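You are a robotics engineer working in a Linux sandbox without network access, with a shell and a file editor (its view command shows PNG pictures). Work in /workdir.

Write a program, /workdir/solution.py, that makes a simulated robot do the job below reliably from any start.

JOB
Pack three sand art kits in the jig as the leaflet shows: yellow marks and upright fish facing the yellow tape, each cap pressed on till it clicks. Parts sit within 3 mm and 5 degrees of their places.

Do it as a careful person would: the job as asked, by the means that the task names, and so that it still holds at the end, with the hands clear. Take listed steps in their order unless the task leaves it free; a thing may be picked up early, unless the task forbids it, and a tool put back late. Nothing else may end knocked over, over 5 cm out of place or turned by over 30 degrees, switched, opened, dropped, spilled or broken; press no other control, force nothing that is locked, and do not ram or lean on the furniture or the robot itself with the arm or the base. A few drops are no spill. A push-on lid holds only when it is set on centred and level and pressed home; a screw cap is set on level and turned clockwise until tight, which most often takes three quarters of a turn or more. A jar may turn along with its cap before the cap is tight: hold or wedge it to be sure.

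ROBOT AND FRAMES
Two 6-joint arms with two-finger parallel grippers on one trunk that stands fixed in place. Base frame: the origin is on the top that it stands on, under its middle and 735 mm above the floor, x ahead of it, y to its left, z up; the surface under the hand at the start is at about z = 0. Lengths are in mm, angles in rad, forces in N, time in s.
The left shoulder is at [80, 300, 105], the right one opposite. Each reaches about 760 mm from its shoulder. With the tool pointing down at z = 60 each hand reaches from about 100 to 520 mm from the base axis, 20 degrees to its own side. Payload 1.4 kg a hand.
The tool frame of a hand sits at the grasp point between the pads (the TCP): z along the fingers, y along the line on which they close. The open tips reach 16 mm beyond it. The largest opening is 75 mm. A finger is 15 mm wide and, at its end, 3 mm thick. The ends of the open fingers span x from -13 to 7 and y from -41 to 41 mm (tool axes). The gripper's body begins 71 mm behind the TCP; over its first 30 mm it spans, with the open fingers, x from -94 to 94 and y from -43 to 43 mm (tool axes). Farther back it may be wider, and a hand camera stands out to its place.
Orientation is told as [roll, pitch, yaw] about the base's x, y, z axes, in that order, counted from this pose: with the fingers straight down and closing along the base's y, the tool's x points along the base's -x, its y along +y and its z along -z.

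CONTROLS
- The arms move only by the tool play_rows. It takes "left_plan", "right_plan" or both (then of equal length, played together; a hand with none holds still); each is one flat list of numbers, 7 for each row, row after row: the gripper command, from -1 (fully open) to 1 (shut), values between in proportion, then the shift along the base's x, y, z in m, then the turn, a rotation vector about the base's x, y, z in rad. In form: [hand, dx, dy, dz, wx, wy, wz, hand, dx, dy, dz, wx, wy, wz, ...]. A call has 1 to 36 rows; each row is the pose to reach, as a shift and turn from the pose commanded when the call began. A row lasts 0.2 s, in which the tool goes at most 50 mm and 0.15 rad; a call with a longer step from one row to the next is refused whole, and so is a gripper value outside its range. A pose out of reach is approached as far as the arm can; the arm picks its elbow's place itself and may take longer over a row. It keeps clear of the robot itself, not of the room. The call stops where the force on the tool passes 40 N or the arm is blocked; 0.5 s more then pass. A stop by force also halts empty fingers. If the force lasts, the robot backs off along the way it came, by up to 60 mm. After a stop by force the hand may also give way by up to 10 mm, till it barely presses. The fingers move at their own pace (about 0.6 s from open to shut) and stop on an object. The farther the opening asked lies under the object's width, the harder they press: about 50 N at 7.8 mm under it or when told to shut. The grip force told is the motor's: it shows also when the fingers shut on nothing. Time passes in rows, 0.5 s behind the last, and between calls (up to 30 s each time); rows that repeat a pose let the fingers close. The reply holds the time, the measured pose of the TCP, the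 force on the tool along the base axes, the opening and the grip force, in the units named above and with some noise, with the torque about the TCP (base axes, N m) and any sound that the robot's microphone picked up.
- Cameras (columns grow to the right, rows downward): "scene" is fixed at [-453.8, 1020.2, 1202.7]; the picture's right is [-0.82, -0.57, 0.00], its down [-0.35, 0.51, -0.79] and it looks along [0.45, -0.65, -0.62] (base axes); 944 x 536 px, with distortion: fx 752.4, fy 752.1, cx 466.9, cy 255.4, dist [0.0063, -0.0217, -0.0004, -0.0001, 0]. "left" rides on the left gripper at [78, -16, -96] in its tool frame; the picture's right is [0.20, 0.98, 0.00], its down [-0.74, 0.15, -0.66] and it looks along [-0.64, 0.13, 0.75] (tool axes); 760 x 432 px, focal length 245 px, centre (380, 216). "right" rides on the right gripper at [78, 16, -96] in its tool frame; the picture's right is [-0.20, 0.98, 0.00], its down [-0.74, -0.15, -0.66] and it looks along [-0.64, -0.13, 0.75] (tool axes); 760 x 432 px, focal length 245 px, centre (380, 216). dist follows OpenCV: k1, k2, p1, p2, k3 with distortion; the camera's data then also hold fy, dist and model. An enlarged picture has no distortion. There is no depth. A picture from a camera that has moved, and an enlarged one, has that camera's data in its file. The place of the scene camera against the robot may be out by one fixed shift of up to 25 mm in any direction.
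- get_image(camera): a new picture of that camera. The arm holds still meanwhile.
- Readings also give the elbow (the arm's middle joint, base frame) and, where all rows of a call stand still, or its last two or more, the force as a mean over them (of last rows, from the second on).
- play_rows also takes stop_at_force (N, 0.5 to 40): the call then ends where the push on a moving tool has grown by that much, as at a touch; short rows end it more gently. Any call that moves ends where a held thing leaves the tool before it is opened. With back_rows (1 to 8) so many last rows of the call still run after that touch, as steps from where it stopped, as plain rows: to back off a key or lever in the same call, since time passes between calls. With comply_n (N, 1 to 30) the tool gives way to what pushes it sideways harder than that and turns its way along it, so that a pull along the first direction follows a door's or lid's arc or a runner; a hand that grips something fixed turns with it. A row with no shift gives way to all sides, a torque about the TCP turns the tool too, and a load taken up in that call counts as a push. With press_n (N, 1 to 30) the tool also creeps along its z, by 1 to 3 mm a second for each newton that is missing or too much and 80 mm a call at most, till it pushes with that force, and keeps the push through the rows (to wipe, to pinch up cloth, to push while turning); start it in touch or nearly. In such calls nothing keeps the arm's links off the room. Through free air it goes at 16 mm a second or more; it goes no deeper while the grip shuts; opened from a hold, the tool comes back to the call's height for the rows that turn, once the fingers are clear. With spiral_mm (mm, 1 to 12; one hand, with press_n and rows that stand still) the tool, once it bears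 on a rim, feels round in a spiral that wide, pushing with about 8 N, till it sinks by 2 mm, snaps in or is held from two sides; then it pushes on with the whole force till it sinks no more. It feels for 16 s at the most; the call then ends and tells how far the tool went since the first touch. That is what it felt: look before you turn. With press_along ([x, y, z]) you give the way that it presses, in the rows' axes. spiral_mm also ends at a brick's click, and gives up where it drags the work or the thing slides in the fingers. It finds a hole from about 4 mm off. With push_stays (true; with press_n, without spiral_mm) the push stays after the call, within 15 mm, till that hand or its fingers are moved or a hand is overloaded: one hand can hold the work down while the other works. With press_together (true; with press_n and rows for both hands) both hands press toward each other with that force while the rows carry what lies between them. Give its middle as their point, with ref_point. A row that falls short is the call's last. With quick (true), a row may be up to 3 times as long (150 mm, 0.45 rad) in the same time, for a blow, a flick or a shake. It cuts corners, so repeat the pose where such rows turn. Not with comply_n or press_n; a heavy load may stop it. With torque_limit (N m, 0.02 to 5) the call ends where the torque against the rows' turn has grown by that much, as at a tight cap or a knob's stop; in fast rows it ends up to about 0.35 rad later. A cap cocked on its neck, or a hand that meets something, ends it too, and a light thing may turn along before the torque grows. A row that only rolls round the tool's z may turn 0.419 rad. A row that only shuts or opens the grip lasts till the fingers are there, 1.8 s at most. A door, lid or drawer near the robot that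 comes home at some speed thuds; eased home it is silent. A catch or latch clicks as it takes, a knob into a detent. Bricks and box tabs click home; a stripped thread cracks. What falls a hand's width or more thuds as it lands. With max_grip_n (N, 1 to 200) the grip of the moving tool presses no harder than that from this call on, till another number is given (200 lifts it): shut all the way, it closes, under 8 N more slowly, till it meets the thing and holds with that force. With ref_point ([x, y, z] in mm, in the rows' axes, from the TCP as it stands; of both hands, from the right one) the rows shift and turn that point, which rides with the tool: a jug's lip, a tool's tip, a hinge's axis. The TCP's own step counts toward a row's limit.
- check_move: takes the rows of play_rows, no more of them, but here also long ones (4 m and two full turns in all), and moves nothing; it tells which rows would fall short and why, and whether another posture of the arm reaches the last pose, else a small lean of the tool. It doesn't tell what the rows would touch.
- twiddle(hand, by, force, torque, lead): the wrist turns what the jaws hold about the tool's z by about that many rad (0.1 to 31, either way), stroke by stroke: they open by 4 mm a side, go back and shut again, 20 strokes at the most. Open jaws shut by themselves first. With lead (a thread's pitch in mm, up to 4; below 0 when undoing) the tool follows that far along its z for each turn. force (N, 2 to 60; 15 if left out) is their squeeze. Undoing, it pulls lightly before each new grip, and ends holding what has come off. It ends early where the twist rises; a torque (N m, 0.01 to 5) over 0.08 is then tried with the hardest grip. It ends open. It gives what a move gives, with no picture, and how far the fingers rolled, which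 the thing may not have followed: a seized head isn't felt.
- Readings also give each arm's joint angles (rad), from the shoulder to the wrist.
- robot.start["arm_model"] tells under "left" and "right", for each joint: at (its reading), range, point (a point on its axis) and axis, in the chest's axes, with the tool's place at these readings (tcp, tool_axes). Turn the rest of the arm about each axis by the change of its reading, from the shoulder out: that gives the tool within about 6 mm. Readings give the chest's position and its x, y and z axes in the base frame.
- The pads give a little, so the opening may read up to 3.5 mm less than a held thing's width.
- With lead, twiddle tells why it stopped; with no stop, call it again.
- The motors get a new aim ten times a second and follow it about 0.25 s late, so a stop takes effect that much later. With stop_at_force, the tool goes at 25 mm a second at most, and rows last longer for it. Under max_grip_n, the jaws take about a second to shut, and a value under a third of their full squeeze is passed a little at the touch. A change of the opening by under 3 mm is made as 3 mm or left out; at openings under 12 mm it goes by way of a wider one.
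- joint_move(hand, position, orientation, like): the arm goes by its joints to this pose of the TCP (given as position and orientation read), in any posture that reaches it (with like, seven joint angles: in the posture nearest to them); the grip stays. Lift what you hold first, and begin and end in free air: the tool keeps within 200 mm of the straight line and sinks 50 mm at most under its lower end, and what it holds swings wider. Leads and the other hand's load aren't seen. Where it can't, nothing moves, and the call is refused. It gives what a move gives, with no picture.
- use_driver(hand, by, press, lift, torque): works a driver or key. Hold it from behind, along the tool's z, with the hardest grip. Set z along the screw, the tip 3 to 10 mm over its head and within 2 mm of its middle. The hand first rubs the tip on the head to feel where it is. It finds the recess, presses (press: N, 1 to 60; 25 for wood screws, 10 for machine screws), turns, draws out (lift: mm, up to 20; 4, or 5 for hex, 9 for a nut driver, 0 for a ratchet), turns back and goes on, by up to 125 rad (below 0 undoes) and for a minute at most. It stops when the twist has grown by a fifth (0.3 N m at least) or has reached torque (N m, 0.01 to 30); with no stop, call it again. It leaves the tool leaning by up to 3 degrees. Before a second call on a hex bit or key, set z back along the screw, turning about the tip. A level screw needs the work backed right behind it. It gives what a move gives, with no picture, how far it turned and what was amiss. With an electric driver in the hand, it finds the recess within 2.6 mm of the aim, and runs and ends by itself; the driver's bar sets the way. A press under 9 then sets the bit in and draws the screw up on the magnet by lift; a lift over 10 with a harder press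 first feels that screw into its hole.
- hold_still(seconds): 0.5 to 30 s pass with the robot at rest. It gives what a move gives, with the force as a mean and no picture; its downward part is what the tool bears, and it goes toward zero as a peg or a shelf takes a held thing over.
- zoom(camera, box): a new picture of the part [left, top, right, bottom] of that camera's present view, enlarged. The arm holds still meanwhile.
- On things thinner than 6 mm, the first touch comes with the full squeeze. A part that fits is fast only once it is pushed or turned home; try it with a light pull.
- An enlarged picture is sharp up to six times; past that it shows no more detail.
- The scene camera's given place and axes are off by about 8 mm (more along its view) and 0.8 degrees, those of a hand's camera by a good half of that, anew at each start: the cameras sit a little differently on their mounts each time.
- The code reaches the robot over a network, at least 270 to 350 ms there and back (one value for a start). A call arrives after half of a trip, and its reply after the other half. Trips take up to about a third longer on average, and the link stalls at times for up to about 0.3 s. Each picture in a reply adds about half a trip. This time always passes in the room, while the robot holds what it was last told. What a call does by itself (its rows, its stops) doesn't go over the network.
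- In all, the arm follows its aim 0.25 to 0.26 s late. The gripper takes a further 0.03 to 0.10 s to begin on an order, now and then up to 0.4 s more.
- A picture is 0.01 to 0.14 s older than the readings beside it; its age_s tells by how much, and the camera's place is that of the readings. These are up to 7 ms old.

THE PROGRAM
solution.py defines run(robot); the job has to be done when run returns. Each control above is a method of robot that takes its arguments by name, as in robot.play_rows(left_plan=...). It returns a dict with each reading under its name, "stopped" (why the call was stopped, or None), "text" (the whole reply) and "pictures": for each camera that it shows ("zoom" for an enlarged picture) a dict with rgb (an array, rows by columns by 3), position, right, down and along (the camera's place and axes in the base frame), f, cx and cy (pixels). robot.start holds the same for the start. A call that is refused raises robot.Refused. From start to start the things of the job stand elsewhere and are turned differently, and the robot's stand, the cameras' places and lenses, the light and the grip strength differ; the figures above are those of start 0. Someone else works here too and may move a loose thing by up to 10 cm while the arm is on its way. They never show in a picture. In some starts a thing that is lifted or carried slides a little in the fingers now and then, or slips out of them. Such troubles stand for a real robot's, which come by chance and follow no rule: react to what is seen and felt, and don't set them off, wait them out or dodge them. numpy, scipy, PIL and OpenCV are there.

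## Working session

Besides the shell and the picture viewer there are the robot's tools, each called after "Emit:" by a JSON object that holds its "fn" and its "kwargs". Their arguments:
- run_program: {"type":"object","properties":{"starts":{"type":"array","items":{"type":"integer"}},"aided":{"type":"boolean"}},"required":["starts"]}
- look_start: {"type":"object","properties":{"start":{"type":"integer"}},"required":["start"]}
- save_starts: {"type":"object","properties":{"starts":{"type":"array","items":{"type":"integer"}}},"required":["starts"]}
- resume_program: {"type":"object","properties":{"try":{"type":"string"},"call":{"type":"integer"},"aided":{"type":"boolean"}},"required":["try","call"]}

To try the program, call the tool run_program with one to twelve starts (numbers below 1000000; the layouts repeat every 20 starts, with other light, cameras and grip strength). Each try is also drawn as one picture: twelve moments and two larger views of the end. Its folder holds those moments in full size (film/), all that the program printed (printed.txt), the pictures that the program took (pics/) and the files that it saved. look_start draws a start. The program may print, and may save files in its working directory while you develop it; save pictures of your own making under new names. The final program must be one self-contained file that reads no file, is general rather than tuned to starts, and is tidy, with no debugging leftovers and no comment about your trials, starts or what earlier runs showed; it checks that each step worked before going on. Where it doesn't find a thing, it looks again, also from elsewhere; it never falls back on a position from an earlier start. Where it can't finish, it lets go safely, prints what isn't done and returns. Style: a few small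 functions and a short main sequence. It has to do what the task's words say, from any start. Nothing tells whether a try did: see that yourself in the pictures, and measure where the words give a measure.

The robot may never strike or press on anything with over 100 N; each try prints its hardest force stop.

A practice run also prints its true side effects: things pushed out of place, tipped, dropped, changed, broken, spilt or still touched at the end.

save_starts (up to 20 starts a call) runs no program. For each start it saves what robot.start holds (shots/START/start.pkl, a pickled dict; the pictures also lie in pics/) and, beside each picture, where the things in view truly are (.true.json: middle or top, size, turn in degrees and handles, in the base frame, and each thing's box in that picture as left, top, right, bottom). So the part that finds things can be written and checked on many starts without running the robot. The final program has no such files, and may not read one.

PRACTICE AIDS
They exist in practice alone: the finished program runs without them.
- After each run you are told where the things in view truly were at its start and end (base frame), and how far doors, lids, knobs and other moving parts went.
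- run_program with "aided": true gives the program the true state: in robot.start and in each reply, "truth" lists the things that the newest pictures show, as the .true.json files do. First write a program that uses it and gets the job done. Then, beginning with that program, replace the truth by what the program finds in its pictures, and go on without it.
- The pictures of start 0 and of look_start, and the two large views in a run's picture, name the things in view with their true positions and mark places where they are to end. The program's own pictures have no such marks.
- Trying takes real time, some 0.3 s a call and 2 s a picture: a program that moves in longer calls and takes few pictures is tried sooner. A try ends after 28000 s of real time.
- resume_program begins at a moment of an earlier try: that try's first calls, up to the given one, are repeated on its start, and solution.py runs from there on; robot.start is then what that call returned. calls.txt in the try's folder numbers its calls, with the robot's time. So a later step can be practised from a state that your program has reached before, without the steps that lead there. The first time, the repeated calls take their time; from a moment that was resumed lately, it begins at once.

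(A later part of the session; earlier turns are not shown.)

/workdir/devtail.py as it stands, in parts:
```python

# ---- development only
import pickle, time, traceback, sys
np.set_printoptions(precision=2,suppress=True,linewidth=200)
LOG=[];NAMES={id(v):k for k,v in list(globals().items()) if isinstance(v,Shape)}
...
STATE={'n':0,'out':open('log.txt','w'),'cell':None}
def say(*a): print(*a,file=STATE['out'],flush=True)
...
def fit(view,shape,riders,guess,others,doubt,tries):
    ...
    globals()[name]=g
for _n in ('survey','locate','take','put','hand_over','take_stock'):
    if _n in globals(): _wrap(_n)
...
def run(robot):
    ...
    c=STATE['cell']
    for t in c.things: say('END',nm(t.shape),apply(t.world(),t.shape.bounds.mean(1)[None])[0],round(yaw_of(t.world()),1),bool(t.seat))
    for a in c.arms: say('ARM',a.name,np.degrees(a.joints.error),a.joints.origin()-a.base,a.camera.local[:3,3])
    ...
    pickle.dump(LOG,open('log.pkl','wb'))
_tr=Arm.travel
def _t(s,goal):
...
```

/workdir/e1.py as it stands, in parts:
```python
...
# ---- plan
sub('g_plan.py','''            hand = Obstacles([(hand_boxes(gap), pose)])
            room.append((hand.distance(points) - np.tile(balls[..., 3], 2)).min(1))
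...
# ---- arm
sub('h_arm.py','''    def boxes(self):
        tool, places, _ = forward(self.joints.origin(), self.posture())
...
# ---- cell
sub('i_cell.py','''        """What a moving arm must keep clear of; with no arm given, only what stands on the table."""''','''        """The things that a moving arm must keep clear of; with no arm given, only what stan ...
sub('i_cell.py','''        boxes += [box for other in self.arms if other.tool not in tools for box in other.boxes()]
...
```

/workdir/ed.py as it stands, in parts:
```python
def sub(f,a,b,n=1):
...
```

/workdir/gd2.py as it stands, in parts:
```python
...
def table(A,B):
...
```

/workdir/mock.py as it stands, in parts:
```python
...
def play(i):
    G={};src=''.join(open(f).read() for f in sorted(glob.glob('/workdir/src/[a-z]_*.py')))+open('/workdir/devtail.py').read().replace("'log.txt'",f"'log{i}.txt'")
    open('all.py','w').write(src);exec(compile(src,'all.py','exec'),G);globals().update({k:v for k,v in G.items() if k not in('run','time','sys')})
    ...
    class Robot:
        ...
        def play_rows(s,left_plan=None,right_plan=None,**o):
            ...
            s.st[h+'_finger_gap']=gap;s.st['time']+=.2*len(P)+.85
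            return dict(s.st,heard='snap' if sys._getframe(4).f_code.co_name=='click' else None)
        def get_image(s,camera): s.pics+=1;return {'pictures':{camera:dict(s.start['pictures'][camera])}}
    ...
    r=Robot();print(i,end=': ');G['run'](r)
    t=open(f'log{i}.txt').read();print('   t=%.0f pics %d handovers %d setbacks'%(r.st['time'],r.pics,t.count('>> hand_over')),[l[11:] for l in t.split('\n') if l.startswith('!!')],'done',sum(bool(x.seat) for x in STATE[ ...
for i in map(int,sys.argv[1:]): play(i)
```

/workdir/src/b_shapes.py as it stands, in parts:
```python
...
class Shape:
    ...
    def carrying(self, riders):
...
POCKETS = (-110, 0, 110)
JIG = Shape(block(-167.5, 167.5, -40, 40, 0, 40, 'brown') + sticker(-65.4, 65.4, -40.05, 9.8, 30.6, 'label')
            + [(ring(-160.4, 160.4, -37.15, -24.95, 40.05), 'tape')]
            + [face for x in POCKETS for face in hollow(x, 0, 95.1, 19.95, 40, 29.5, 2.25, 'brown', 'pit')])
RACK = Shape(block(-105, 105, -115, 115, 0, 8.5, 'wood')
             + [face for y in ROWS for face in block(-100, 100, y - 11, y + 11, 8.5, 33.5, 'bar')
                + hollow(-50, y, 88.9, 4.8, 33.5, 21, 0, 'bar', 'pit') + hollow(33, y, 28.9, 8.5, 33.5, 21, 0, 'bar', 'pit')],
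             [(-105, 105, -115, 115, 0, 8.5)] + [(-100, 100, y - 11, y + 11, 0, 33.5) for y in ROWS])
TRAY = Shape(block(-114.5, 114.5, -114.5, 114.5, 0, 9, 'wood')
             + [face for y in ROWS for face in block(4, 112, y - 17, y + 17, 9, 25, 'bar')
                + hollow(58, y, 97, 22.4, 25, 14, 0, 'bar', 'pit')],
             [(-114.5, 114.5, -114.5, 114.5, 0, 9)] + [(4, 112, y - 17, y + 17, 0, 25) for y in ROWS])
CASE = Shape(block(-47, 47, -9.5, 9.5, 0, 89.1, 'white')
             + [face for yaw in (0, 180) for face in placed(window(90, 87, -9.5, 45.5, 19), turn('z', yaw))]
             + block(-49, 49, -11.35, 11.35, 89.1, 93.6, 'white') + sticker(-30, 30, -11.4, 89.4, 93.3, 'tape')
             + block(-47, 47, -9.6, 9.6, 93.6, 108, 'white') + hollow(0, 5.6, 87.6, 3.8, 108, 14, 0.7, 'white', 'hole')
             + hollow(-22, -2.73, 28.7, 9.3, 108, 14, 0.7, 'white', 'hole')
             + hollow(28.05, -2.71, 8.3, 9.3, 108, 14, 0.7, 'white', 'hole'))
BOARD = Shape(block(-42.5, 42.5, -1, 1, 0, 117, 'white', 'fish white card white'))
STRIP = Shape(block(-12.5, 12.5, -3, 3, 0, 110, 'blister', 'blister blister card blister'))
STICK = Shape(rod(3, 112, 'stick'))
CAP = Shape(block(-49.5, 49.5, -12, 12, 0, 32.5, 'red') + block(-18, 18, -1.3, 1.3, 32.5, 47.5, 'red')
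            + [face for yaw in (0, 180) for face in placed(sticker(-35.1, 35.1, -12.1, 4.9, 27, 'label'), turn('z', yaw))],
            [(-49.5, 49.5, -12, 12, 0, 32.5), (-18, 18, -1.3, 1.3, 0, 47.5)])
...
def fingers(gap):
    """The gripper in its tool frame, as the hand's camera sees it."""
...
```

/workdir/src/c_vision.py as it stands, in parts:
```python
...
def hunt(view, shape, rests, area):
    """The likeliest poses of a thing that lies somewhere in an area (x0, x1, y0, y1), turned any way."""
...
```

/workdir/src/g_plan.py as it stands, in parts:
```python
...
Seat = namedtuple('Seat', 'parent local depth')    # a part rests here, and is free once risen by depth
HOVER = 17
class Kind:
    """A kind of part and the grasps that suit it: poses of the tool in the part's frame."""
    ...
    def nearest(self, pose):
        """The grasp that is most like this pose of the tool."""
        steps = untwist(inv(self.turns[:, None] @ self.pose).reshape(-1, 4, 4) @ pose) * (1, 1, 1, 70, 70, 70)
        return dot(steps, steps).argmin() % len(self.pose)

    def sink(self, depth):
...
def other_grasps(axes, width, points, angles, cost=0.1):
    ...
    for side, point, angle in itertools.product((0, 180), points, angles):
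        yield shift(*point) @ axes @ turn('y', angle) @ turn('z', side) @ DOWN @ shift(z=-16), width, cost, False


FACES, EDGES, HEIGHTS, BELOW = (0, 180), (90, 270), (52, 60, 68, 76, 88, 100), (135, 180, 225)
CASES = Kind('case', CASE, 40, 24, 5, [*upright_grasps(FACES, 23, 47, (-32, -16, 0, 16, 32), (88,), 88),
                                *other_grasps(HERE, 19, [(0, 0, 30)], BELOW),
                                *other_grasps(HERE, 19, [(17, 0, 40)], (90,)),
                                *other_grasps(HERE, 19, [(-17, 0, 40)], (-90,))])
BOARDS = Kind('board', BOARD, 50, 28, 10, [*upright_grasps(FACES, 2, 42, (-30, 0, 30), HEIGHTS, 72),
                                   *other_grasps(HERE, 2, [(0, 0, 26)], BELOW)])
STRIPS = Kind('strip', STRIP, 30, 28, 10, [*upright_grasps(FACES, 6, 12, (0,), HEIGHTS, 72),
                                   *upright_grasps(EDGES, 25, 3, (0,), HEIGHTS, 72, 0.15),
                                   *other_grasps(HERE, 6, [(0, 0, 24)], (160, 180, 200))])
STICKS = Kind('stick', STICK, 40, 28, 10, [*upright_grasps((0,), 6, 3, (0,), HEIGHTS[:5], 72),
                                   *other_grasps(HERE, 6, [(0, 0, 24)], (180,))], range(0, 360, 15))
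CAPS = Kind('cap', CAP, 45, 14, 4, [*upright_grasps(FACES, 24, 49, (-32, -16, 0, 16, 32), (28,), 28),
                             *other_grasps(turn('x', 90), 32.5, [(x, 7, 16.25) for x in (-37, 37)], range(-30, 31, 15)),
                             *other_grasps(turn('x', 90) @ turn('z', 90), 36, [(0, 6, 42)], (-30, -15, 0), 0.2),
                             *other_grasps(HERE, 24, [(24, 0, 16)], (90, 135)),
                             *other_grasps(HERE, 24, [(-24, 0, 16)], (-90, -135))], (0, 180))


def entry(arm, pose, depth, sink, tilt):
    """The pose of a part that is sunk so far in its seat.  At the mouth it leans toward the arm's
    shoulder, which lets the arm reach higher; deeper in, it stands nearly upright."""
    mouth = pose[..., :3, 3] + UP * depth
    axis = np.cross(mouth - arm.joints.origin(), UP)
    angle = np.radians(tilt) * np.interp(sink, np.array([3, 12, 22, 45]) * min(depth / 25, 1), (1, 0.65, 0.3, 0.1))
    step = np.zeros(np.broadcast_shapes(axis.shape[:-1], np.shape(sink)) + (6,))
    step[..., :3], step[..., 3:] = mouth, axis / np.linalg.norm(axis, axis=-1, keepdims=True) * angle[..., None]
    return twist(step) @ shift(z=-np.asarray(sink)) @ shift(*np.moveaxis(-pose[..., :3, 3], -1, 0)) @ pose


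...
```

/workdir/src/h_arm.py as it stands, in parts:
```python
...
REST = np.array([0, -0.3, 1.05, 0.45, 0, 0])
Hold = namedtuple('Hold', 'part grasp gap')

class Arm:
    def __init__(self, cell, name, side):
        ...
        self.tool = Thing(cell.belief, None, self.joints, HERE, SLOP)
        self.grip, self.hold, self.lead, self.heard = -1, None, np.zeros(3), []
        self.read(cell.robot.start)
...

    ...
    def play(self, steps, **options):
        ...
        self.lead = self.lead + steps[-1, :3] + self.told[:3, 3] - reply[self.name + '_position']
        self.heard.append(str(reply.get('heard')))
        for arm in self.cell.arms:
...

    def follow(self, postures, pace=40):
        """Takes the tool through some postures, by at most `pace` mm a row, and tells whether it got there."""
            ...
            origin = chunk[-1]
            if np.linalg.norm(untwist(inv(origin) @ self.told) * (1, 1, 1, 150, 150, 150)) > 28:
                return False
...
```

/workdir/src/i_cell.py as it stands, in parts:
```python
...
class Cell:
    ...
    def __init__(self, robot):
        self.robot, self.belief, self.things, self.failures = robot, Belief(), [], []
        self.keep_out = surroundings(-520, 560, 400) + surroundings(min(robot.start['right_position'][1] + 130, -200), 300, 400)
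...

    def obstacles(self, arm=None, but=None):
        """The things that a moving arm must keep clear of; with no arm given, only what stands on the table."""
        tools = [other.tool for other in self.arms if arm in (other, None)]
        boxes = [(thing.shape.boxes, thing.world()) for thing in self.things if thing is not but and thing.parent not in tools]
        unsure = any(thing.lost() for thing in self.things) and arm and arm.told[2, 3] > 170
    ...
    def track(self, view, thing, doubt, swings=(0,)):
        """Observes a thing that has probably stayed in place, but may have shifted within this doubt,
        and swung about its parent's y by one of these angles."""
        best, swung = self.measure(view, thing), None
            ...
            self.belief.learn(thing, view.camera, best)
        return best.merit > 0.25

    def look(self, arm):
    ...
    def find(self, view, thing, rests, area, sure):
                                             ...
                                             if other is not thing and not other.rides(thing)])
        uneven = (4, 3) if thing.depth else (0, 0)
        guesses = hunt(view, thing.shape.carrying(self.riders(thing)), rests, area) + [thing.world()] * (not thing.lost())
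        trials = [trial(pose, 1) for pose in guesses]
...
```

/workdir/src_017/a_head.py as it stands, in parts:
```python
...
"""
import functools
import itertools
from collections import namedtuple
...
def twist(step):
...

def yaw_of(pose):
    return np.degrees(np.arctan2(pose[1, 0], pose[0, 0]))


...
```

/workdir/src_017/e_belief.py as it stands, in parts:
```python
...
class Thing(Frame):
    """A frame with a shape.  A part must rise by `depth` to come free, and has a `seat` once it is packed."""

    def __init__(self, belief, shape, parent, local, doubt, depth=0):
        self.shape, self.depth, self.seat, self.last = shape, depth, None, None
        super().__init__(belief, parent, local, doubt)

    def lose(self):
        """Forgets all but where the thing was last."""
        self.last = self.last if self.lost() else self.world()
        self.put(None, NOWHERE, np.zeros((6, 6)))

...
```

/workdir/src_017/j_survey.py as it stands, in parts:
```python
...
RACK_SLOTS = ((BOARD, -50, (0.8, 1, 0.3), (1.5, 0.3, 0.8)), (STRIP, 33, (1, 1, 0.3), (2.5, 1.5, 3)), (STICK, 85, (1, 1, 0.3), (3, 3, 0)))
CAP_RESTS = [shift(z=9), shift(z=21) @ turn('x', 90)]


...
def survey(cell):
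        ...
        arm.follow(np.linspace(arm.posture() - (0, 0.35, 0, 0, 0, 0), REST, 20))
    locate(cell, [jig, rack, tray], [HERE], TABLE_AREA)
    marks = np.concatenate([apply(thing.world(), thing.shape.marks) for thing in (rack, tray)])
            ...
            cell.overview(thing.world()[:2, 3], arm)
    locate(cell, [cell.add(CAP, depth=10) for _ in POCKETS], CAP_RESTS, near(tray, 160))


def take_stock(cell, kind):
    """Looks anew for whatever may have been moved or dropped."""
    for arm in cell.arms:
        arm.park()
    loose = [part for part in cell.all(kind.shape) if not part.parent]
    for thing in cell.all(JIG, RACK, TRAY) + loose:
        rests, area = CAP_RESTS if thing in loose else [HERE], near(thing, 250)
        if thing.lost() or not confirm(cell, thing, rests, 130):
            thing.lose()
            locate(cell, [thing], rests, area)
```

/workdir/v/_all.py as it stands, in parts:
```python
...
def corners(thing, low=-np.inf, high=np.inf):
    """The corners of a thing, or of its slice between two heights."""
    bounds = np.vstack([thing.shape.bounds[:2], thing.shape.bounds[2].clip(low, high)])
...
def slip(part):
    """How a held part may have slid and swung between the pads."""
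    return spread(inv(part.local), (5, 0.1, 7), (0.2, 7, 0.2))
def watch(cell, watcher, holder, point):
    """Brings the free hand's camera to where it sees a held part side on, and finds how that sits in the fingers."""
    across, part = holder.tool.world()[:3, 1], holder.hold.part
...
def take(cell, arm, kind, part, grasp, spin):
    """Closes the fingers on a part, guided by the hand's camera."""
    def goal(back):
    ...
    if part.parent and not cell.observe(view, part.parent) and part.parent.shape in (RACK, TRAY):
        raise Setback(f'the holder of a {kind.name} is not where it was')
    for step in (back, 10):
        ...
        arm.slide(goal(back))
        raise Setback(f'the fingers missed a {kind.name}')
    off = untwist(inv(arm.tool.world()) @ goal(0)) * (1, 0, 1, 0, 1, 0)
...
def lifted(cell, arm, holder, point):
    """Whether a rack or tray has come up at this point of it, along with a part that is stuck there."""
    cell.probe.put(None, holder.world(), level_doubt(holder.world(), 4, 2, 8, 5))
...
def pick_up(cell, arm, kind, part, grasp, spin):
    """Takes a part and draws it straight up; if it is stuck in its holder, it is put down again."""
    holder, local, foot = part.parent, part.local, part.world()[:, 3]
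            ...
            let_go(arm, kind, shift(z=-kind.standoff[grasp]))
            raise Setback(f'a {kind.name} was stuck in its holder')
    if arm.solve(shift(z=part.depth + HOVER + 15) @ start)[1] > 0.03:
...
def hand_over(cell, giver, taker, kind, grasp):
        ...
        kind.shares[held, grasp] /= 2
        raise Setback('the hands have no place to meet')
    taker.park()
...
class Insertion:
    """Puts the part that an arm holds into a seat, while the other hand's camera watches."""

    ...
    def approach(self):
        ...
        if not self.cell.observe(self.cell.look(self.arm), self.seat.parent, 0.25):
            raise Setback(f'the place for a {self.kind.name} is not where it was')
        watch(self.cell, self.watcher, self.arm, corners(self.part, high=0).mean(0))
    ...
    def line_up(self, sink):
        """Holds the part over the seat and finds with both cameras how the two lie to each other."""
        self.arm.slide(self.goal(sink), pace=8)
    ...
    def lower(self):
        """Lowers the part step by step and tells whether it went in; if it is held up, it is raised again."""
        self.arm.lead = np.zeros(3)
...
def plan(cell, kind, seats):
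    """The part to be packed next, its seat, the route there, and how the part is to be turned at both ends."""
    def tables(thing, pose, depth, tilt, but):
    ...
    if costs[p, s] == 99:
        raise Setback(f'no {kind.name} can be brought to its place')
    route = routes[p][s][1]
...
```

```bash
cd /workdir && cat > e2.py <<'E'
from ed import sub
sub('a_head.py','import functools\n','import contextlib\nimport functools\n')
# belief
sub('e_belief.py','''    """A frame with a shape.  A part must rise by `depth` to come free, and has a `seat` once it is packed."""''',
 '''    """A frame with a shape.  A part must rise by `depth` to come free; it has a `seat` once it is put in,
    and is `home` once it is known to be all the way down."""''')
sub('e_belief.py','''        self.shape, self.depth, self.seat, self.last = shape, depth, None, None
        super().__init__(belief, parent, local, doubt)
''','''        self.shape, self.depth, self.seat, self.home, self.last = shape, depth, None, False, None
        super().__init__(belief, parent, local, doubt)

    def settle(self, seat):
        self.put(seat.parent, seat.local, spread(HERE, (0.6, 0.6, 0.8), (1, 0.6, 0.6)))
        self.seat, self.depth = seat, seat.depth

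    def proud(self):
        """How far the part stands above its seat."""
        return self.local[2, 3] - self.seat.local[2, 3]
''')
sub('e_belief.py','''        self.last = self.last if self.lost() else self.world()
''','''        self.last, self.seat = self.last if self.lost() else self.world(), None
''')
# plan
sub('g_plan.py','''        steps = untwist(inv(self.turns[:, None] @ self.pose).reshape(-1, 4, 4) @ pose) * (1, 1, 1, 70, 70, 70)
        return dot(steps, steps).argmin() % len(self.pose)
''','''        return separation(self.pose, pose).argmin()
''')
sub('a_head.py','''def yaw_of(pose):
    return np.degrees(np.arctan2(pose[1, 0], pose[0, 0]))
''','''def separation(a, b, lever=70):
    """How far poses are apart; a turn counts as it moves the end of a lever."""
    return np.linalg.norm(untwist(inv(a) @ b) * np.repeat((1, lever), 3), axis=-1)
''')
sub('g_plan.py','''        yield shift(*point) @ axes @ turn('y', angle) @ turn('z', side) @ DOWN @ shift(z=-16), width, cost, False
''','''        pose = shift(*point) @ axes @ turn('y', angle) @ turn('z', side) @ DOWN @ shift(z=-16)
        yield pose, width, cost + max(abs(angle - np.median(angles)) - 45, 0) / 30, False
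''')
s=open('src/g_plan.py').read()
a=s.index("CASES = Kind(");b=s.index("def entry(")
s=s[:a]+'''CASES = Kind('case', CASE, 40, 24, 5, [
    *upright_grasps(FACES, 23, 47, (-32, -16, 0, 16, 32), (88,), 88),
    *other_grasps(HERE, 19, [(0, 0, 30)], BELOW),
    *other_grasps(HERE, 19, [(17, 0, 40)], (90,)),
    *other_grasps(HERE, 19, [(-17, 0, 40)], (-90,))])
BOARDS = Kind('board', BOARD, 50, 28, 10, [
    *upright_grasps(FACES, 2, 42, (-30, 0, 30), HEIGHTS, 72),
    *other_grasps(HERE, 2, [(0, 0, 26)], BELOW)])
STRIPS = Kind('strip', STRIP, 30, 28, 10, [
    *upright_grasps(FACES, 6, 12, (0,), HEIGHTS, 72),
    *upright_grasps(EDGES, 25, 3, (0,), HEIGHTS, 72, 0.15),
    *other_grasps(HERE, 6, [(0, 0, 24)], (160, 180, 200)),
    *other_grasps(turn('z', 90), 25, [(0, -1.5, 35)], (90,), 1.5),
    *other_grasps(turn('z', 270), 25, [(0, 1.5, 35)], (90,), 1.5)])
STICKS = Kind('stick', STICK, 40, 28, 10, [
    *upright_grasps((0,), 6, 3, (0,), HEIGHTS[:5], 72),
    *other_grasps(HERE, 6, [(0, 0, 24)], (180,)),
    *other_grasps(HERE, 6, [(-1.5, 0, 35)], (90,), 1.5)], range(0, 360, 15))
CAPS = Kind('cap', CAP, 45, 14, 4, [
    *upright_grasps(FACES, 24, 49, (-32, -16, 0, 16, 32), (28,), 28),
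    *other_grasps(turn('x', 90), 32.5, [(x, 7, 16.25) for x in (-37, 37)], (-60, -30, -15, 0, 15, 30, 60)),
    *other_grasps(turn('x', 90) @ turn('z', 90), 36, [(0, 6, 42)], (-30, -15, 0), 0.2),
    *other_grasps(HERE, 24, [(24, 0, 16)], (90, 135)),
    *other_grasps(HERE, 24, [(-24, 0, 16)], (-90, -135))], (0, 180))


'''+s[b:]
open('src/g_plan.py','w').write(s)
# arm
sub('h_arm.py',"Hold = namedtuple('Hold', 'part grasp gap')","Hold = namedtuple('Hold', 'part kind grasp gap')")
sub('h_arm.py',"self.grip, self.hold, self.lead, self.heard = -1, None, np.zeros(3), []","self.grip, self.hold, self.lead = -1, None, np.zeros(3)")
sub('h_arm.py',"self.heard.append(str(reply.get('heard')))","self.cell.snaps += 'snap' in str(reply.get('heard'))")
sub('h_arm.py',"if np.linalg.norm(untwist(inv(origin) @ self.told) * (1, 1, 1, 150, 150, 150)) > 28:","if separation(origin, self.told, 150) > 28:")
sub('h_arm.py','''    def follow(self''','''    def relax(self):
        """Takes back the command's lead, so that the tool no longer presses."""
        self.push(-self.lead, int(np.linalg.norm(self.lead) / 10) + 1)

    def follow(self''')
# cell
sub('i_cell.py',"self.robot, self.belief, self.things, self.failures = robot, Belief(), [], []","self.robot, self.belief, self.things, self.failures, self.snaps = robot, Belief(), [], [], 0")
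sub('i_cell.py',"def obstacles(self, arm=None, but=None):","def obstacles(self, arm=None, but=()):")
sub('i_cell.py',"if thing is not but and","if thing not in but and")
sub('i_cell.py','''        and swung about its parent's y by one of these angles."""''','''        and swung about its parent's y by one of these angles; gives the best fit."""''')
sub('i_cell.py',"        return best.merit > 0.25\n","        return best\n")
sub('i_cell.py','''        uneven = (4, 3) if thing.depth else (0, 0)
        guesses = hunt(view, thing.shape.carrying(self.riders(thing)), rests, area) +''','''        guesses = hunt(view, thing.shape.carrying(self.riders(thing)), rests.poses, area) +''')
sub('i_cell.py',"*uneven","*rests.uneven",0)
# survey
sub('j_survey.py',"CAP_RESTS = [shift(z=9), shift(z=21) @ turn('x', 90)]\n",'''Rests = namedtuple('Rests', 'poses uneven')    # how a thing may lie, give or take some mm in height and degrees in tilt
LEVEL, ON_TRAY = Rests([HERE], (0, 0)), Rests([shift(z=9), shift(z=21) @ turn('x', 90)], (4, 3))


def tumbled(shape):
    """How a dropped part may have come to rest: standing, or lying and rolled any way."""
    lying = turn('y', 0 if shape is CAP else 90) @ shift(*-shape.bounds.mean(1))
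    poses = [HERE] + [turn('x', roll) @ lying for roll in range(0, 360, 30 if shape is CAP else 180)]
    return Rests([shift(z=5 - apply(pose, shape.marks)[:, 2].min()) @ pose for pose in poses], (5, 10))
''')
sub('j_survey.py',"[jig, rack, tray], [HERE], TABLE_AREA","[jig, rack, tray], LEVEL, TABLE_AREA")
sub('j_survey.py',"CAP_RESTS, near(tray, 160)","ON_TRAY, near(tray, 160)")
s=open('src/j_survey.py').read()
s=s[:s.index('def take_stock')]+'''def take_stock(cell, kind):
    """Looks anew for whatever may have been moved or dropped."""
    for arm in sorted(cell.arms, key=lambda arm: bool(arm.hold)):
        arm.park()
    loose = [part for part in cell.all(kind.shape) if not part.parent]
    for thing in cell.all(JIG, RACK, TRAY) + loose:
        usual = (ON_TRAY if thing.shape is CAP else tumbled(thing.shape)) if thing in loose else LEVEL
        if thing.lost() or not confirm(cell, thing, usual, 130):
            thing.lose()
            locate(cell, [thing], tumbled(thing.shape) if thing in loose else LEVEL, near(thing, 250))
'''
open('src/j_survey.py','w').write(s)
E
python e2.py && cat > src/k_act.py <<'E'


# ---------------------------------------------------------------- handling parts

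def corners(thing, low=-np.inf, high=np.inf):
    """The corners of a thing, or of its slice between two heights."""
    bounds = np.vstack([thing.shape.bounds[:2], thing.shape.bounds[2].clip(low, high)])
    return apply(thing.world(), np.array(list(itertools.product(*bounds))))


def slip(part):
    """How a held part may have slid and swung between the pads."""
    return spread(inv(part.local), (5, 0.1, 7), (0.2, 7, 0.2))


def note_hold(arm, part, kind, grasp, local):
    """Notes that a part lies flat between the pads, as near to this pose in the tool's frame as that allows."""
    pose = kind.pose[grasp]
    off = untwist(local @ pose) * (1, 0, 1, 0, 1, 0)
    part.put(arm.tool, twist(off) @ inv(pose), spread(pose, (0.8, 0.3, 0.8), (0.6, 0.8, 0.6)))
    arm.hold = Hold(part, kind, grasp, arm.gap)


def watch(cell, watcher, holder, point):
    """Brings the free hand's camera to where it sees a held part side on, and finds how that sits in the fingers."""
    part, kind, grasp, _ = holder.hold
    note_hold(holder, part, kind, grasp, part.local)
    tool, before = holder.tool.world(), inv(part.local)
    watcher.aim_at(point, 300, [0.8 * side * tool[:3, 1] + 0.6 * UP for side in (-1, 1)])
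    cell.observe(cell.look(watcher), holder.tool)
    view = watcher.camera.picture(np.vstack([corners(part), tool[:3, 3] + np.r_[np.eye(3), -np.eye(3)] * 70]))
    cell.track(view, part, slip(part), (0, 20, -20, 40, -40, 60, -60, 80, -80))
    if separation(before, inv(part.local)) > 14:
        holder.hold = holder.hold._replace(grasp=kind.nearest(inv(part.local)))
        raise Setback(f'a {kind.name} has slid in the fingers')


def take(cell, arm, kind, part, grasp, spin):
    """Closes the fingers on a part, guided by the hand's camera."""
    def goal(back):
        return part.world() @ spin @ kind.pose[grasp] @ shift(z=-back)

    width, back = kind.width[grasp], kind.standoff[grasp]
    arm.set_gap(kind.gap[grasp])
    arm.reach(goal(back + 25), goal(back + 12), goal(back))
    view = cell.look(arm)
    if part.parent and not cell.observe(view, part.parent) and part.parent.shape in (RACK, TRAY):
        raise Setback(f'the holder of a {kind.name} is not where it was')
    for step in (back, 10):
        view = arm.camera.picture(corners(part))
        if part.parent:
            seen = cell.observe(view, part, 0.2)
        else:
            seen = cell.track(view, part, level_doubt(part.world(), 6, 6, 2, 2)).merit > 0.25
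        if not seen and not arm.other().hold:
            raise Setback(f'a {kind.name} is not where it was')
        arm.slide(goal(step))
    cell.observe(arm.camera.picture(corners(part)), part)
    arm.slide(goal(4))
    arm.slide(goal(0))
    arm.set_gap(0, kind.force)
    if not max(width - 4.5, 0.5) < arm.gap < width + 3:
        arm.set_gap(kind.gap[grasp])
        arm.slide(goal(back))
        raise Setback(f'the fingers missed a {kind.name}')
    note_hold(arm, part, kind, grasp, inv(arm.tool.world()) @ part.world() @ spin)


def let_go(arm, way=None):
    """Opens the fingers and draws them back, by a step in the tool's frame or else till they are clear."""
    (_, kind, grasp, _), arm.hold = arm.hold, None
    arm.set_gap(kind.gap[grasp])
    arm.slide(arm.tool.world() @ (shift(z=-kind.standoff[grasp]) if way is None else way))


def lifted(cell, arm, holder, point):
    """Whether a rack or tray has come up at this point of it, along with a part that is stuck there."""
    cell.probe.put(None, holder.world(), level_doubt(holder.world(), 4, 2, 8, 5))
    view = arm.camera.picture()
    if cell.measure(view, holder).merit > 0.6:
        return False
    found = cell.measure(view, holder, cell.probe)
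    return found.merit < 0.25 or (found.pose @ inv(holder.world()) @ point)[2] > point[2] + 7


def pick_up(cell, arm, kind, part, grasp, spin):
    """Takes a part and draws it straight up; if it is stuck in its holder, it is put down again."""
    holder, local, foot = part.parent, part.local, part.world()[:, 3]
    take(cell, arm, kind, part, grasp, spin)
    start = arm.tool.world()
    for rise in np.arange(4, part.depth + 3, 7):
        arm.slide(shift(z=rise) @ start, pace=4)
    arm.slide(shift(z=part.depth + HOVER) @ start, pace=8)
    if holder and holder.shape in (RACK, TRAY):
        holder.loosen(level_doubt(holder.world(), 1.5, 0.7))
        if lifted(cell, arm, holder, foot):
            arm.slide(start, pace=5)
            part.put(holder, local, spread(HERE, 1, 2))
            let_go(arm)
            raise Setback(f'a {kind.name} was stuck in its holder')
    if arm.solve(shift(z=part.depth + HOVER + 15) @ start)[1] > 0.03:
        arm.slide(shift(z=part.depth + HOVER + 15) @ start)


def hand_over(cell, giver, taker, grasp):
    part, kind, held, _ = giver.hold
    pose, ease = meeting(giver, taker, inv(part.local), kind.pose[grasp], kind.standoff[[held, grasp]] + 25, cell.obstacles())
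    if ease < 0.03:
        kind.shares[held, grasp] /= 2
        raise Setback('the hands have no place to meet')
    taker.park()
    giver.reach(pose @ inv(part.local))
    watch(cell, taker, giver, corners(part).mean(0))
    take(cell, taker, kind, part, grasp, HERE)
    let_go(giver, shift(z=-kind.standoff[held] - 20))


class Insertion:
    """Puts the part that an arm holds into a seat, while the other hand's camera watches."""

    def __init__(self, cell, arm, seat, spin):
        self.cell, self.arm, self.watcher, self.seat, self.spin, self.offset = cell, arm, arm.other(), seat, spin, HERE
        self.part, self.kind, self.grasp, _ = arm.hold
        self.deepest = self.kind.sink(seat.depth)[self.grasp]
        for self.tilt in np.linspace(0, self.kind.tilt, 4):
            if arm.solve(self.goal(-HOVER - 8))[1] > 0.08:
                break

    def goal(self, sink):
        pose = self.seat.parent.world() @ self.seat.local @ self.spin @ self.offset
        return entry(self.arm, pose, self.seat.depth, sink, self.tilt) @ inv(self.part.local)

    def approach(self):
        self.watcher.park()
        self.arm.reach(self.goal(-HOVER - 25), self.goal(-HOVER - 12), self.goal(-HOVER))
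        if not self.cell.observe(self.cell.look(self.arm), self.seat.parent, 0.25):
            raise Setback(f'the place for a {self.kind.name} is not where it was')
        watch(self.cell, self.watcher, self.arm, corners(self.part, high=0).mean(0))
        self.line_up(-HOVER)

    def line_up(self, sink):
        """Holds the part over the seat and finds with both cameras how the two lie to each other."""
        self.arm.slide(self.goal(sink), pace=8)
        self.seat.parent.loosen(level_doubt(self.seat.parent.world(), 0.2, 0.1))
        foot = corners(self.part, high=50)
        for arm in (self.watcher, self.arm):
            view = arm.camera.picture(np.vstack([foot, foot - UP * 40]))
            self.cell.observe(view, self.seat.parent)
            if arm is self.watcher:
                self.cell.track(view, self.part, slip(self.part))
            else:
                self.cell.observe(view, self.part)

    def lower(self):
        """Lowers the part step by step and tells whether it went in; if it is held up, it is raised again."""
        self.arm.lead = np.zeros(3)
        sinks = [sink for sink in (-4, 0, 9, 19, 31, 45) if sink < self.deepest - 4] + [self.deepest]
        for step, sink in enumerate(sinks):
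            self.arm.slide(self.goal(sink), pace=4)
            lag = ((self.arm.tool.world() - self.goal(sink)) @ self.part.local)[2, 3]
            say('      lag', sink, [], [float(lag)], 'lead', self.arm.lead)
            if lag > 6.5:
                self.arm.push(UP * 3 - self.arm.lead, 4)
                self.arm.slide(*[self.goal(above) for above in sinks[step::-1] if above <= max(sink - lag - 5, -4)], pace=6)
                return False
        self.arm.relax()
        return True

    def release(self):
        """Lets the part sink to the bottom of its seat, and looks whether it did."""
        self.part.settle(self.seat)
        let_go(self.arm, shift(*self.arm.tool.world()[2, :3] * 10) if self.seat.depth > 50 else None)
        for arm in (self.watcher, self.arm):
            found = self.cell.track(arm.camera.picture(corners(self.part)), self.part, spread(HERE, (1, 1, 15), (2, 2, 1)))
            if found.merit > 0.2 or found.count < 90:
                return
        self.part.lose()
        raise Setback(f'a {self.kind.name} is not in its place')

    def run(self):
        snaps = self.cell.snaps
        self.approach()
        for _ in range(4):
            say('      poke', untwist(self.offset), 'tilt', self.tilt)
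            self.line_up(-8)
            if self.lower():
                self.release()
                self.part.home = self.cell.snaps > snaps if self.kind is CAPS else self.part.proud() < 3
                return
            self.offset = twist(RNG.normal(size=6) * (1, 0.7, 0, 0, 0, 0.012))
        self.arm.slide(self.goal(-HOVER), pace=6)
        raise Setback(f'a {self.kind.name} would not go in')


def pressing(cell, kind, part, gap):
    """The arm that best presses on the middle of a part's top, and its tool's pose in the part's frame."""
    angles = np.array(list(itertools.product(EDGES if kind is BOARDS else FACES, range(-45, 46, 5), (-8, 0, 8))))
    poses = shift(z=kind.shape.boxes[0, 2, 1]) @ np.array([turn('ZYX', row) for row in angles]) @ DOWN @ shift(z=-16)
    scores = []
    for arm in cell.arms:
        joints, margin = arm.solve(shift(z=[[0], [25]]) @ part.world() @ poses)
        room = cell.obstacles(but=[part]).clearance(arm, joints[1], hand_balls(arm.side, gap))
        scores.append(np.minimum(margin.min(0) / 0.12, room / 20).clip(max=1) - abs(angles) @ (0, 0.01, 0.04))
    index, best = np.unravel_index((scores + RNG.normal(size=np.shape(scores)) * 0.02).argmax(), np.shape(scores))
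    return cell.arms[index], poses[best]


def press(cell, kind, part):
    """Presses a part home with the fingertips.  On a cap they stand astride the tab, and press till it clicks."""
    def home():
        if kind is CAPS:
            return cell.snaps > snaps
        return (arm.tool.world() @ inv(pose))[2, 3] < (part.parent.world() @ part.seat.local)[2, 3] + 2

    gap, force, snaps = (14, 31, cell.snaps) if kind is CAPS else (0, 12, None)
    arm, pose = pressing(cell, kind, part, gap)
    arm.other().park()
    arm.set_gap(gap)
    arm.reach(*shift(z=[50, 37, 25]) @ part.world() @ pose)
    cell.look(arm)
    for rise in (25, 20, 6):
        cell.observe(arm.camera.picture(corners(part, low=kind.shape.bounds[2, 1] - 50)), part)
        arm.slide(shift(z=rise) @ part.world() @ pose, pace=6)
    above, arm.lead = arm.tool.world(), np.zeros(3)
    while not home() and (arm.force[2] < force or arm.lead[2] > -15) and arm.lead[2] > -120:
        arm.push(-UP * (8 if arm.force[2] < 20 else 5), 3)
    part.home = home()
    arm.relax()
    part.home |= home()
    arm.slide(shift(z=19) @ above, pace=8)
    if not part.home:
        part.depth, part.seat = part.depth - part.proud(), None
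        raise Setback(f'a {kind.name} would not go home')
    part.settle(part.seat)


def set_down(cell, arm):
    """Lays the held part on a free spot of the table."""
    part, kind, grasp, _ = arm.hold
    rests = np.array([shift(z=-4) @ pose for pose in tumbled(part.shape).poses])
    spots = twist(RNG.uniform((*TABLE_AREA[::2], 0, 0, 0, -np.pi), (*TABLE_AREA[1::2], 0, 0, 0, np.pi), (4000, 6)))
    poses = spots @ rests[RNG.integers(len(rests), size=len(spots))] @ inv(part.local)
    joints, margin = arm.solve(shift(z=[[0], [30]]) @ poses)
    room = cell.obstacles(arm).clearance(arm, joints[0], hand_balls(arm.side, kind.gap[grasp]))
    best = np.min([margin.min(0) * 200, arm.gauge()(joints[1]).min(1), room + 15], 0).argmax()
    arm.travel(joints[1, best])
    arm.slide(poses[best], pace=5)
    part.put(None, part.world(), spread(HERE, 3, 3))
    let_go(arm)


# ---------------------------------------------------------------- the job

def plan(cell, kind, seats):
    """The part to be packed next, its seat, the route there, and how the part is to be turned at both ends."""
    def tables(thing, pose, depth, tilt, but):
        obstacles = cell.obstacles(but=but)
        scores, spins = np.array([ease(arm, kind, pose, depth, obstacles, tilt) for arm in cell.arms]).transpose(1, 0, 2)
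        for failed, index, grasp in cell.failures:
            if failed is thing:
                scores[index, grasp] /= 2
        return scores, spins.astype(int)

    holders = [arm for arm in cell.arms if arm.hold]
    if holders:
        parts, taking = [holders[0].hold.part], np.zeros((1, 2, 2, len(kind.pose)), int)
        taking[0, 0, cell.arms.index(holders[0]), holders[0].hold.grasp] = 1
    else:
        parts = [part for part in cell.all(kind.shape) if not part.seat]
        taking = [tables(part, part.world(), part.depth, 0, [part]) for part in parts]
    seats = [seat for seat in seats if not any(thing.seat is seat for thing in cell.things)]
    leaving = [tables(seat, seat.parent.world() @ seat.local, seat.depth, kind.tilt,
                      [part for part in parts if part.parent is seat.parent]) for seat in seats]
    routes = [[best_route(kind, start[0], end[0]) for end in leaving] for start in taking]
    costs = np.minimum([[cost for cost, _ in row] for row in routes], 99)
    p, s = min(zip(*linear_sum_assignment(costs)), key=lambda pair: costs[pair] - 50 * parts[pair[0]].rides(cell.all(JIG)[0]))
    if costs[p, s] == 99:
        cell.failures.clear()
        raise Setback(f'no {kind.name} can be brought to its place')
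    route = routes[p][s][1]
    return parts[p], seats[s], route, kind.turns[[taking[p][1][route[0]], leaving[s][1][route[-1]]]]


def advance(cell, kind, seats):
    """Takes the next step with a part: picks it up, hands it over, puts it in or presses it home."""
    for part in cell.all(kind.shape):
        if part.seat and not part.home:
            return press(cell, kind, part)
    part, seat, route, spins = plan(cell, kind, seats)
    arm, holds = cell.arms[route[0][0]], any(arm.hold for arm in cell.arms)
    try:
        if not holds:
            arm.other().park()
            pick_up(cell, arm, kind, part, route[0][1], spins[0])
        elif len(route) > 1:
            hand_over(cell, arm, arm.other(), route[1][1])
        else:
            Insertion(cell, arm, seat, spins[1]).run()
    except Setback:
        cell.failures.append((seat if holds else part, *route[-1 if holds else 0]))
        raise


def unpacked(cell, kind):
    return len(POCKETS) - sum(part.home for part in cell.all(kind.shape))


def pack(cell, kind, seats):
    """Fills the seats with parts of one kind; after a setback, the robot takes stock before it goes on."""
    setbacks, upset = 0, False
    while unpacked(cell, kind):
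        try:
            if upset:
                take_stock(cell, kind)
            upset = False
            advance(cell, kind, seats)
        except Setback:
            setbacks, upset = setbacks + 1, True
            if setbacks > 10:
                raise


def withdraw(cell):
    """Lays down what is still held, and takes both hands clear."""
    for arm in sorted(cell.arms, key=lambda arm: bool(arm.hold)):
        with contextlib.suppress(Setback, cell.robot.Refused):
            if arm.hold:
                set_down(cell, arm)
            arm.park()


def run(robot):
    cell = Cell(robot)
    contents = {BOARDS: ((0, 5.6, 2), 106), STRIPS: ((-22, -2.73, 2), 106), STICKS: ((28.05, -2.71, 2), 106),
                CAPS: ((0, 0, 93.6), 14.4)}
    try:
        survey(cell)
        pack(cell, CASES, [Seat(cell.all(JIG)[0], shift(x, 0, 10.5), 29.5) for x in POCKETS])
        for kind, (place, depth) in contents.items():
            pack(cell, kind, [Seat(case, shift(*place), depth) for case in cell.all(CASE)])
    except (Setback, robot.Refused) as trouble:
        missing = [f'{unpacked(cell, kind)} x {kind.name}' for kind in (CASES, *contents) if unpacked(cell, kind)]
        print(f'Gave up: {trouble}.  Not packed: {", ".join(missing)}.')
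    withdraw(cell)
E
python - <<'E'
s=open('/workdir/devtail.py').read()
s=s.replace("# ---- development only\n","# ---- development only\ndef yaw_of(pose): return np.degrees(np.arctan2(pose[1, 0], pose[0, 0]))\n")
s=s.replace("'hand_over','take_stock')","'hand_over','take_stock','press','set_down')")
s=s[:s.index('_tr=Arm.travel')]+'''_tr=Arm.follow
def _t(s,*a,**k):
    r=_tr(s,*a,**k)
    if not r: say('!! HALTED',s.name);STATE.setdefault('sb',[]).append(f"#{STATE['n']} halted")
    return r
Arm.follow=_t
'''
s=s.replace("bool(t.seat))","t.home)")
open('/workdir/devtail.py','w').write(s)
s=open('/workdir/mock.py').read()
s=s.replace("sys._getframe(4).f_code.co_name=='click'","sys._getframe(4).f_code.co_name=='press' and sys._getframe(3).f_code.co_name=='push'").replace("sum(bool(x.seat)","sum(bool(x.home)")
open('/workdir/mock.py','w').write(s)
E
./build.sh && time bash mockall.sh
```

```text
1623 solution.py
0: cpu 31 calls 785 t=1101 pics 259 handovers 6 setbacks [] done 15
1: cpu 42 calls 815 t=1155 pics 265 handovers 7 setbacks [] done 15
2: cpu 38 calls 706 ['#634 the hands have no place to meet'] t=954 pics 232 handovers 2 setbacks ['the hands have no place to meet'] done 15
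3: cpu 31 calls 725 t=1037 pics 235 handovers 2 setbacks [] done 15
4: cpu 29 calls 714 t=954 pics 235 handovers 2 setbacks [] done 15
5: cpu 38 calls 774 ['#165 no free way'] t=1072 pics 256 handovers 5 setbacks ['no free way'] done 15
6: cpu 25 calls 797 t=1128 pics 259 handovers 6 setbacks [] done 15
7: cpu 24 calls 735 t=987 pics 247 handovers 4 setbacks [] done 15
8: cpu 29 calls 718 t=969 pics 235 handovers 2 setbacks [] done 15
9: cpu 32 calls 797 ['#711 the hands have no place to meet'] t=1104 pics 262 handovers 7 setbacks ['the hands have no place to meet'] done 15
10: cpu 29 calls 709 t=925 pics 235 handovers 2 setbacks [] done 15
11: cpu 23 calls 685 t=921 pics 229 handovers 1 setbacks [] done 15
12: cpu 30 calls 743 t=1009 pics 247 handovers 4 setbacks [] done 15
13: cpu 29 calls 772 t=1076 pics 253 handovers 5 setbacks [] done 15
14: cpu 29 calls 814 t=1086 pics 271 handovers 8 setbacks [] done 15
15: cpu 24 calls 812 t=1114 pics 271 handovers 8 setbacks [] done 15
16: cpu 23 calls 733 t=1031 pics 241 handovers 3 setbacks [] done 15
17: cpu 36 calls 699 ['#397 no free way'] t=958 pics 232 handovers 1 setbacks ['no free way'] done 15
18: cpu 25 calls 747 t=1029 pics 247 handovers 4 setbacks [] done 15
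19: cpu 29 calls 756 t=1060 pics 247 handovers 4 setbacks [] done 15
real	5m26.107s
user	9m54.348s
sys	0m6.419s
```

```bash
cd /workdir && for i in 5 17; do grep -B7 -m1 "no free way" v/mock/log$i.txt | cut -c1-170; done
```

```text
      lag 19 [] [-1.1368683772161605e-13] lead [0. 0. 0.]
#161 t=256 left rows=3 d=[  0.28  -0.3  -10.5 ] p=[274.73  70.29  98.5 ] f=[1.  1.  0.2] gap=22  
      lag 29.5 [] [-1.4210854715202004e-13] lead [0. 0. 0.]
#162 t=257 left rows=1 d=[-0. -0. -0.] p=[274.73  70.29  98.5 ] f=[1.  1.  0.2] gap=22  
#163 t=258 left rows=1 d=[0. 0. 0.] p=[274.73  70.29  98.5 ] f=[1.  1.  0.2] gap=47.0 {'max_grip_n': 200} 
#164 t=260 left rows=4 d=[-0.21  0.22 45.  ] p=[274.52  70.52 143.5 ] f=[1.  1.  0.2] gap=47.0  
#165 zoom {'camera': 'right', 'box': [178, 42, 441, 191]}
!! SETBACK no free way
      lag 31 [] [-7.734049035975193e-14] lead [0. 0. 0.]
#393 t=534 right rows=3 d=[  0.16   1.03 -11.7 ] p=[107.42  -2.45 151.76] f=[ 0.6 -0.5  0.7] gap=24  
      lag 42.731291998447375 [] [7.0894312532988975e-15] lead [0. 0. 0.]
#394 t=535 right rows=1 d=[-0. -0. -0.] p=[107.42  -2.45 151.76] f=[ 0.6 -0.5  0.7] gap=24  
#395 t=536 right rows=1 d=[0. 0. 0.] p=[107.42  -2.45 151.76] f=[ 0.6 -0.5  0.7] gap=53.0 {'max_grip_n': 200} 
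#396 t=537 right rows=1 d=[ 0.  0. 10.] p=[107.42  -2.45 161.76] f=[ 0.6 -0.5  0.7] gap=53.0  
#397 zoom {'camera': 'left', 'box': [348, 0, 580, 132]}
!! SETBACK no free way
```

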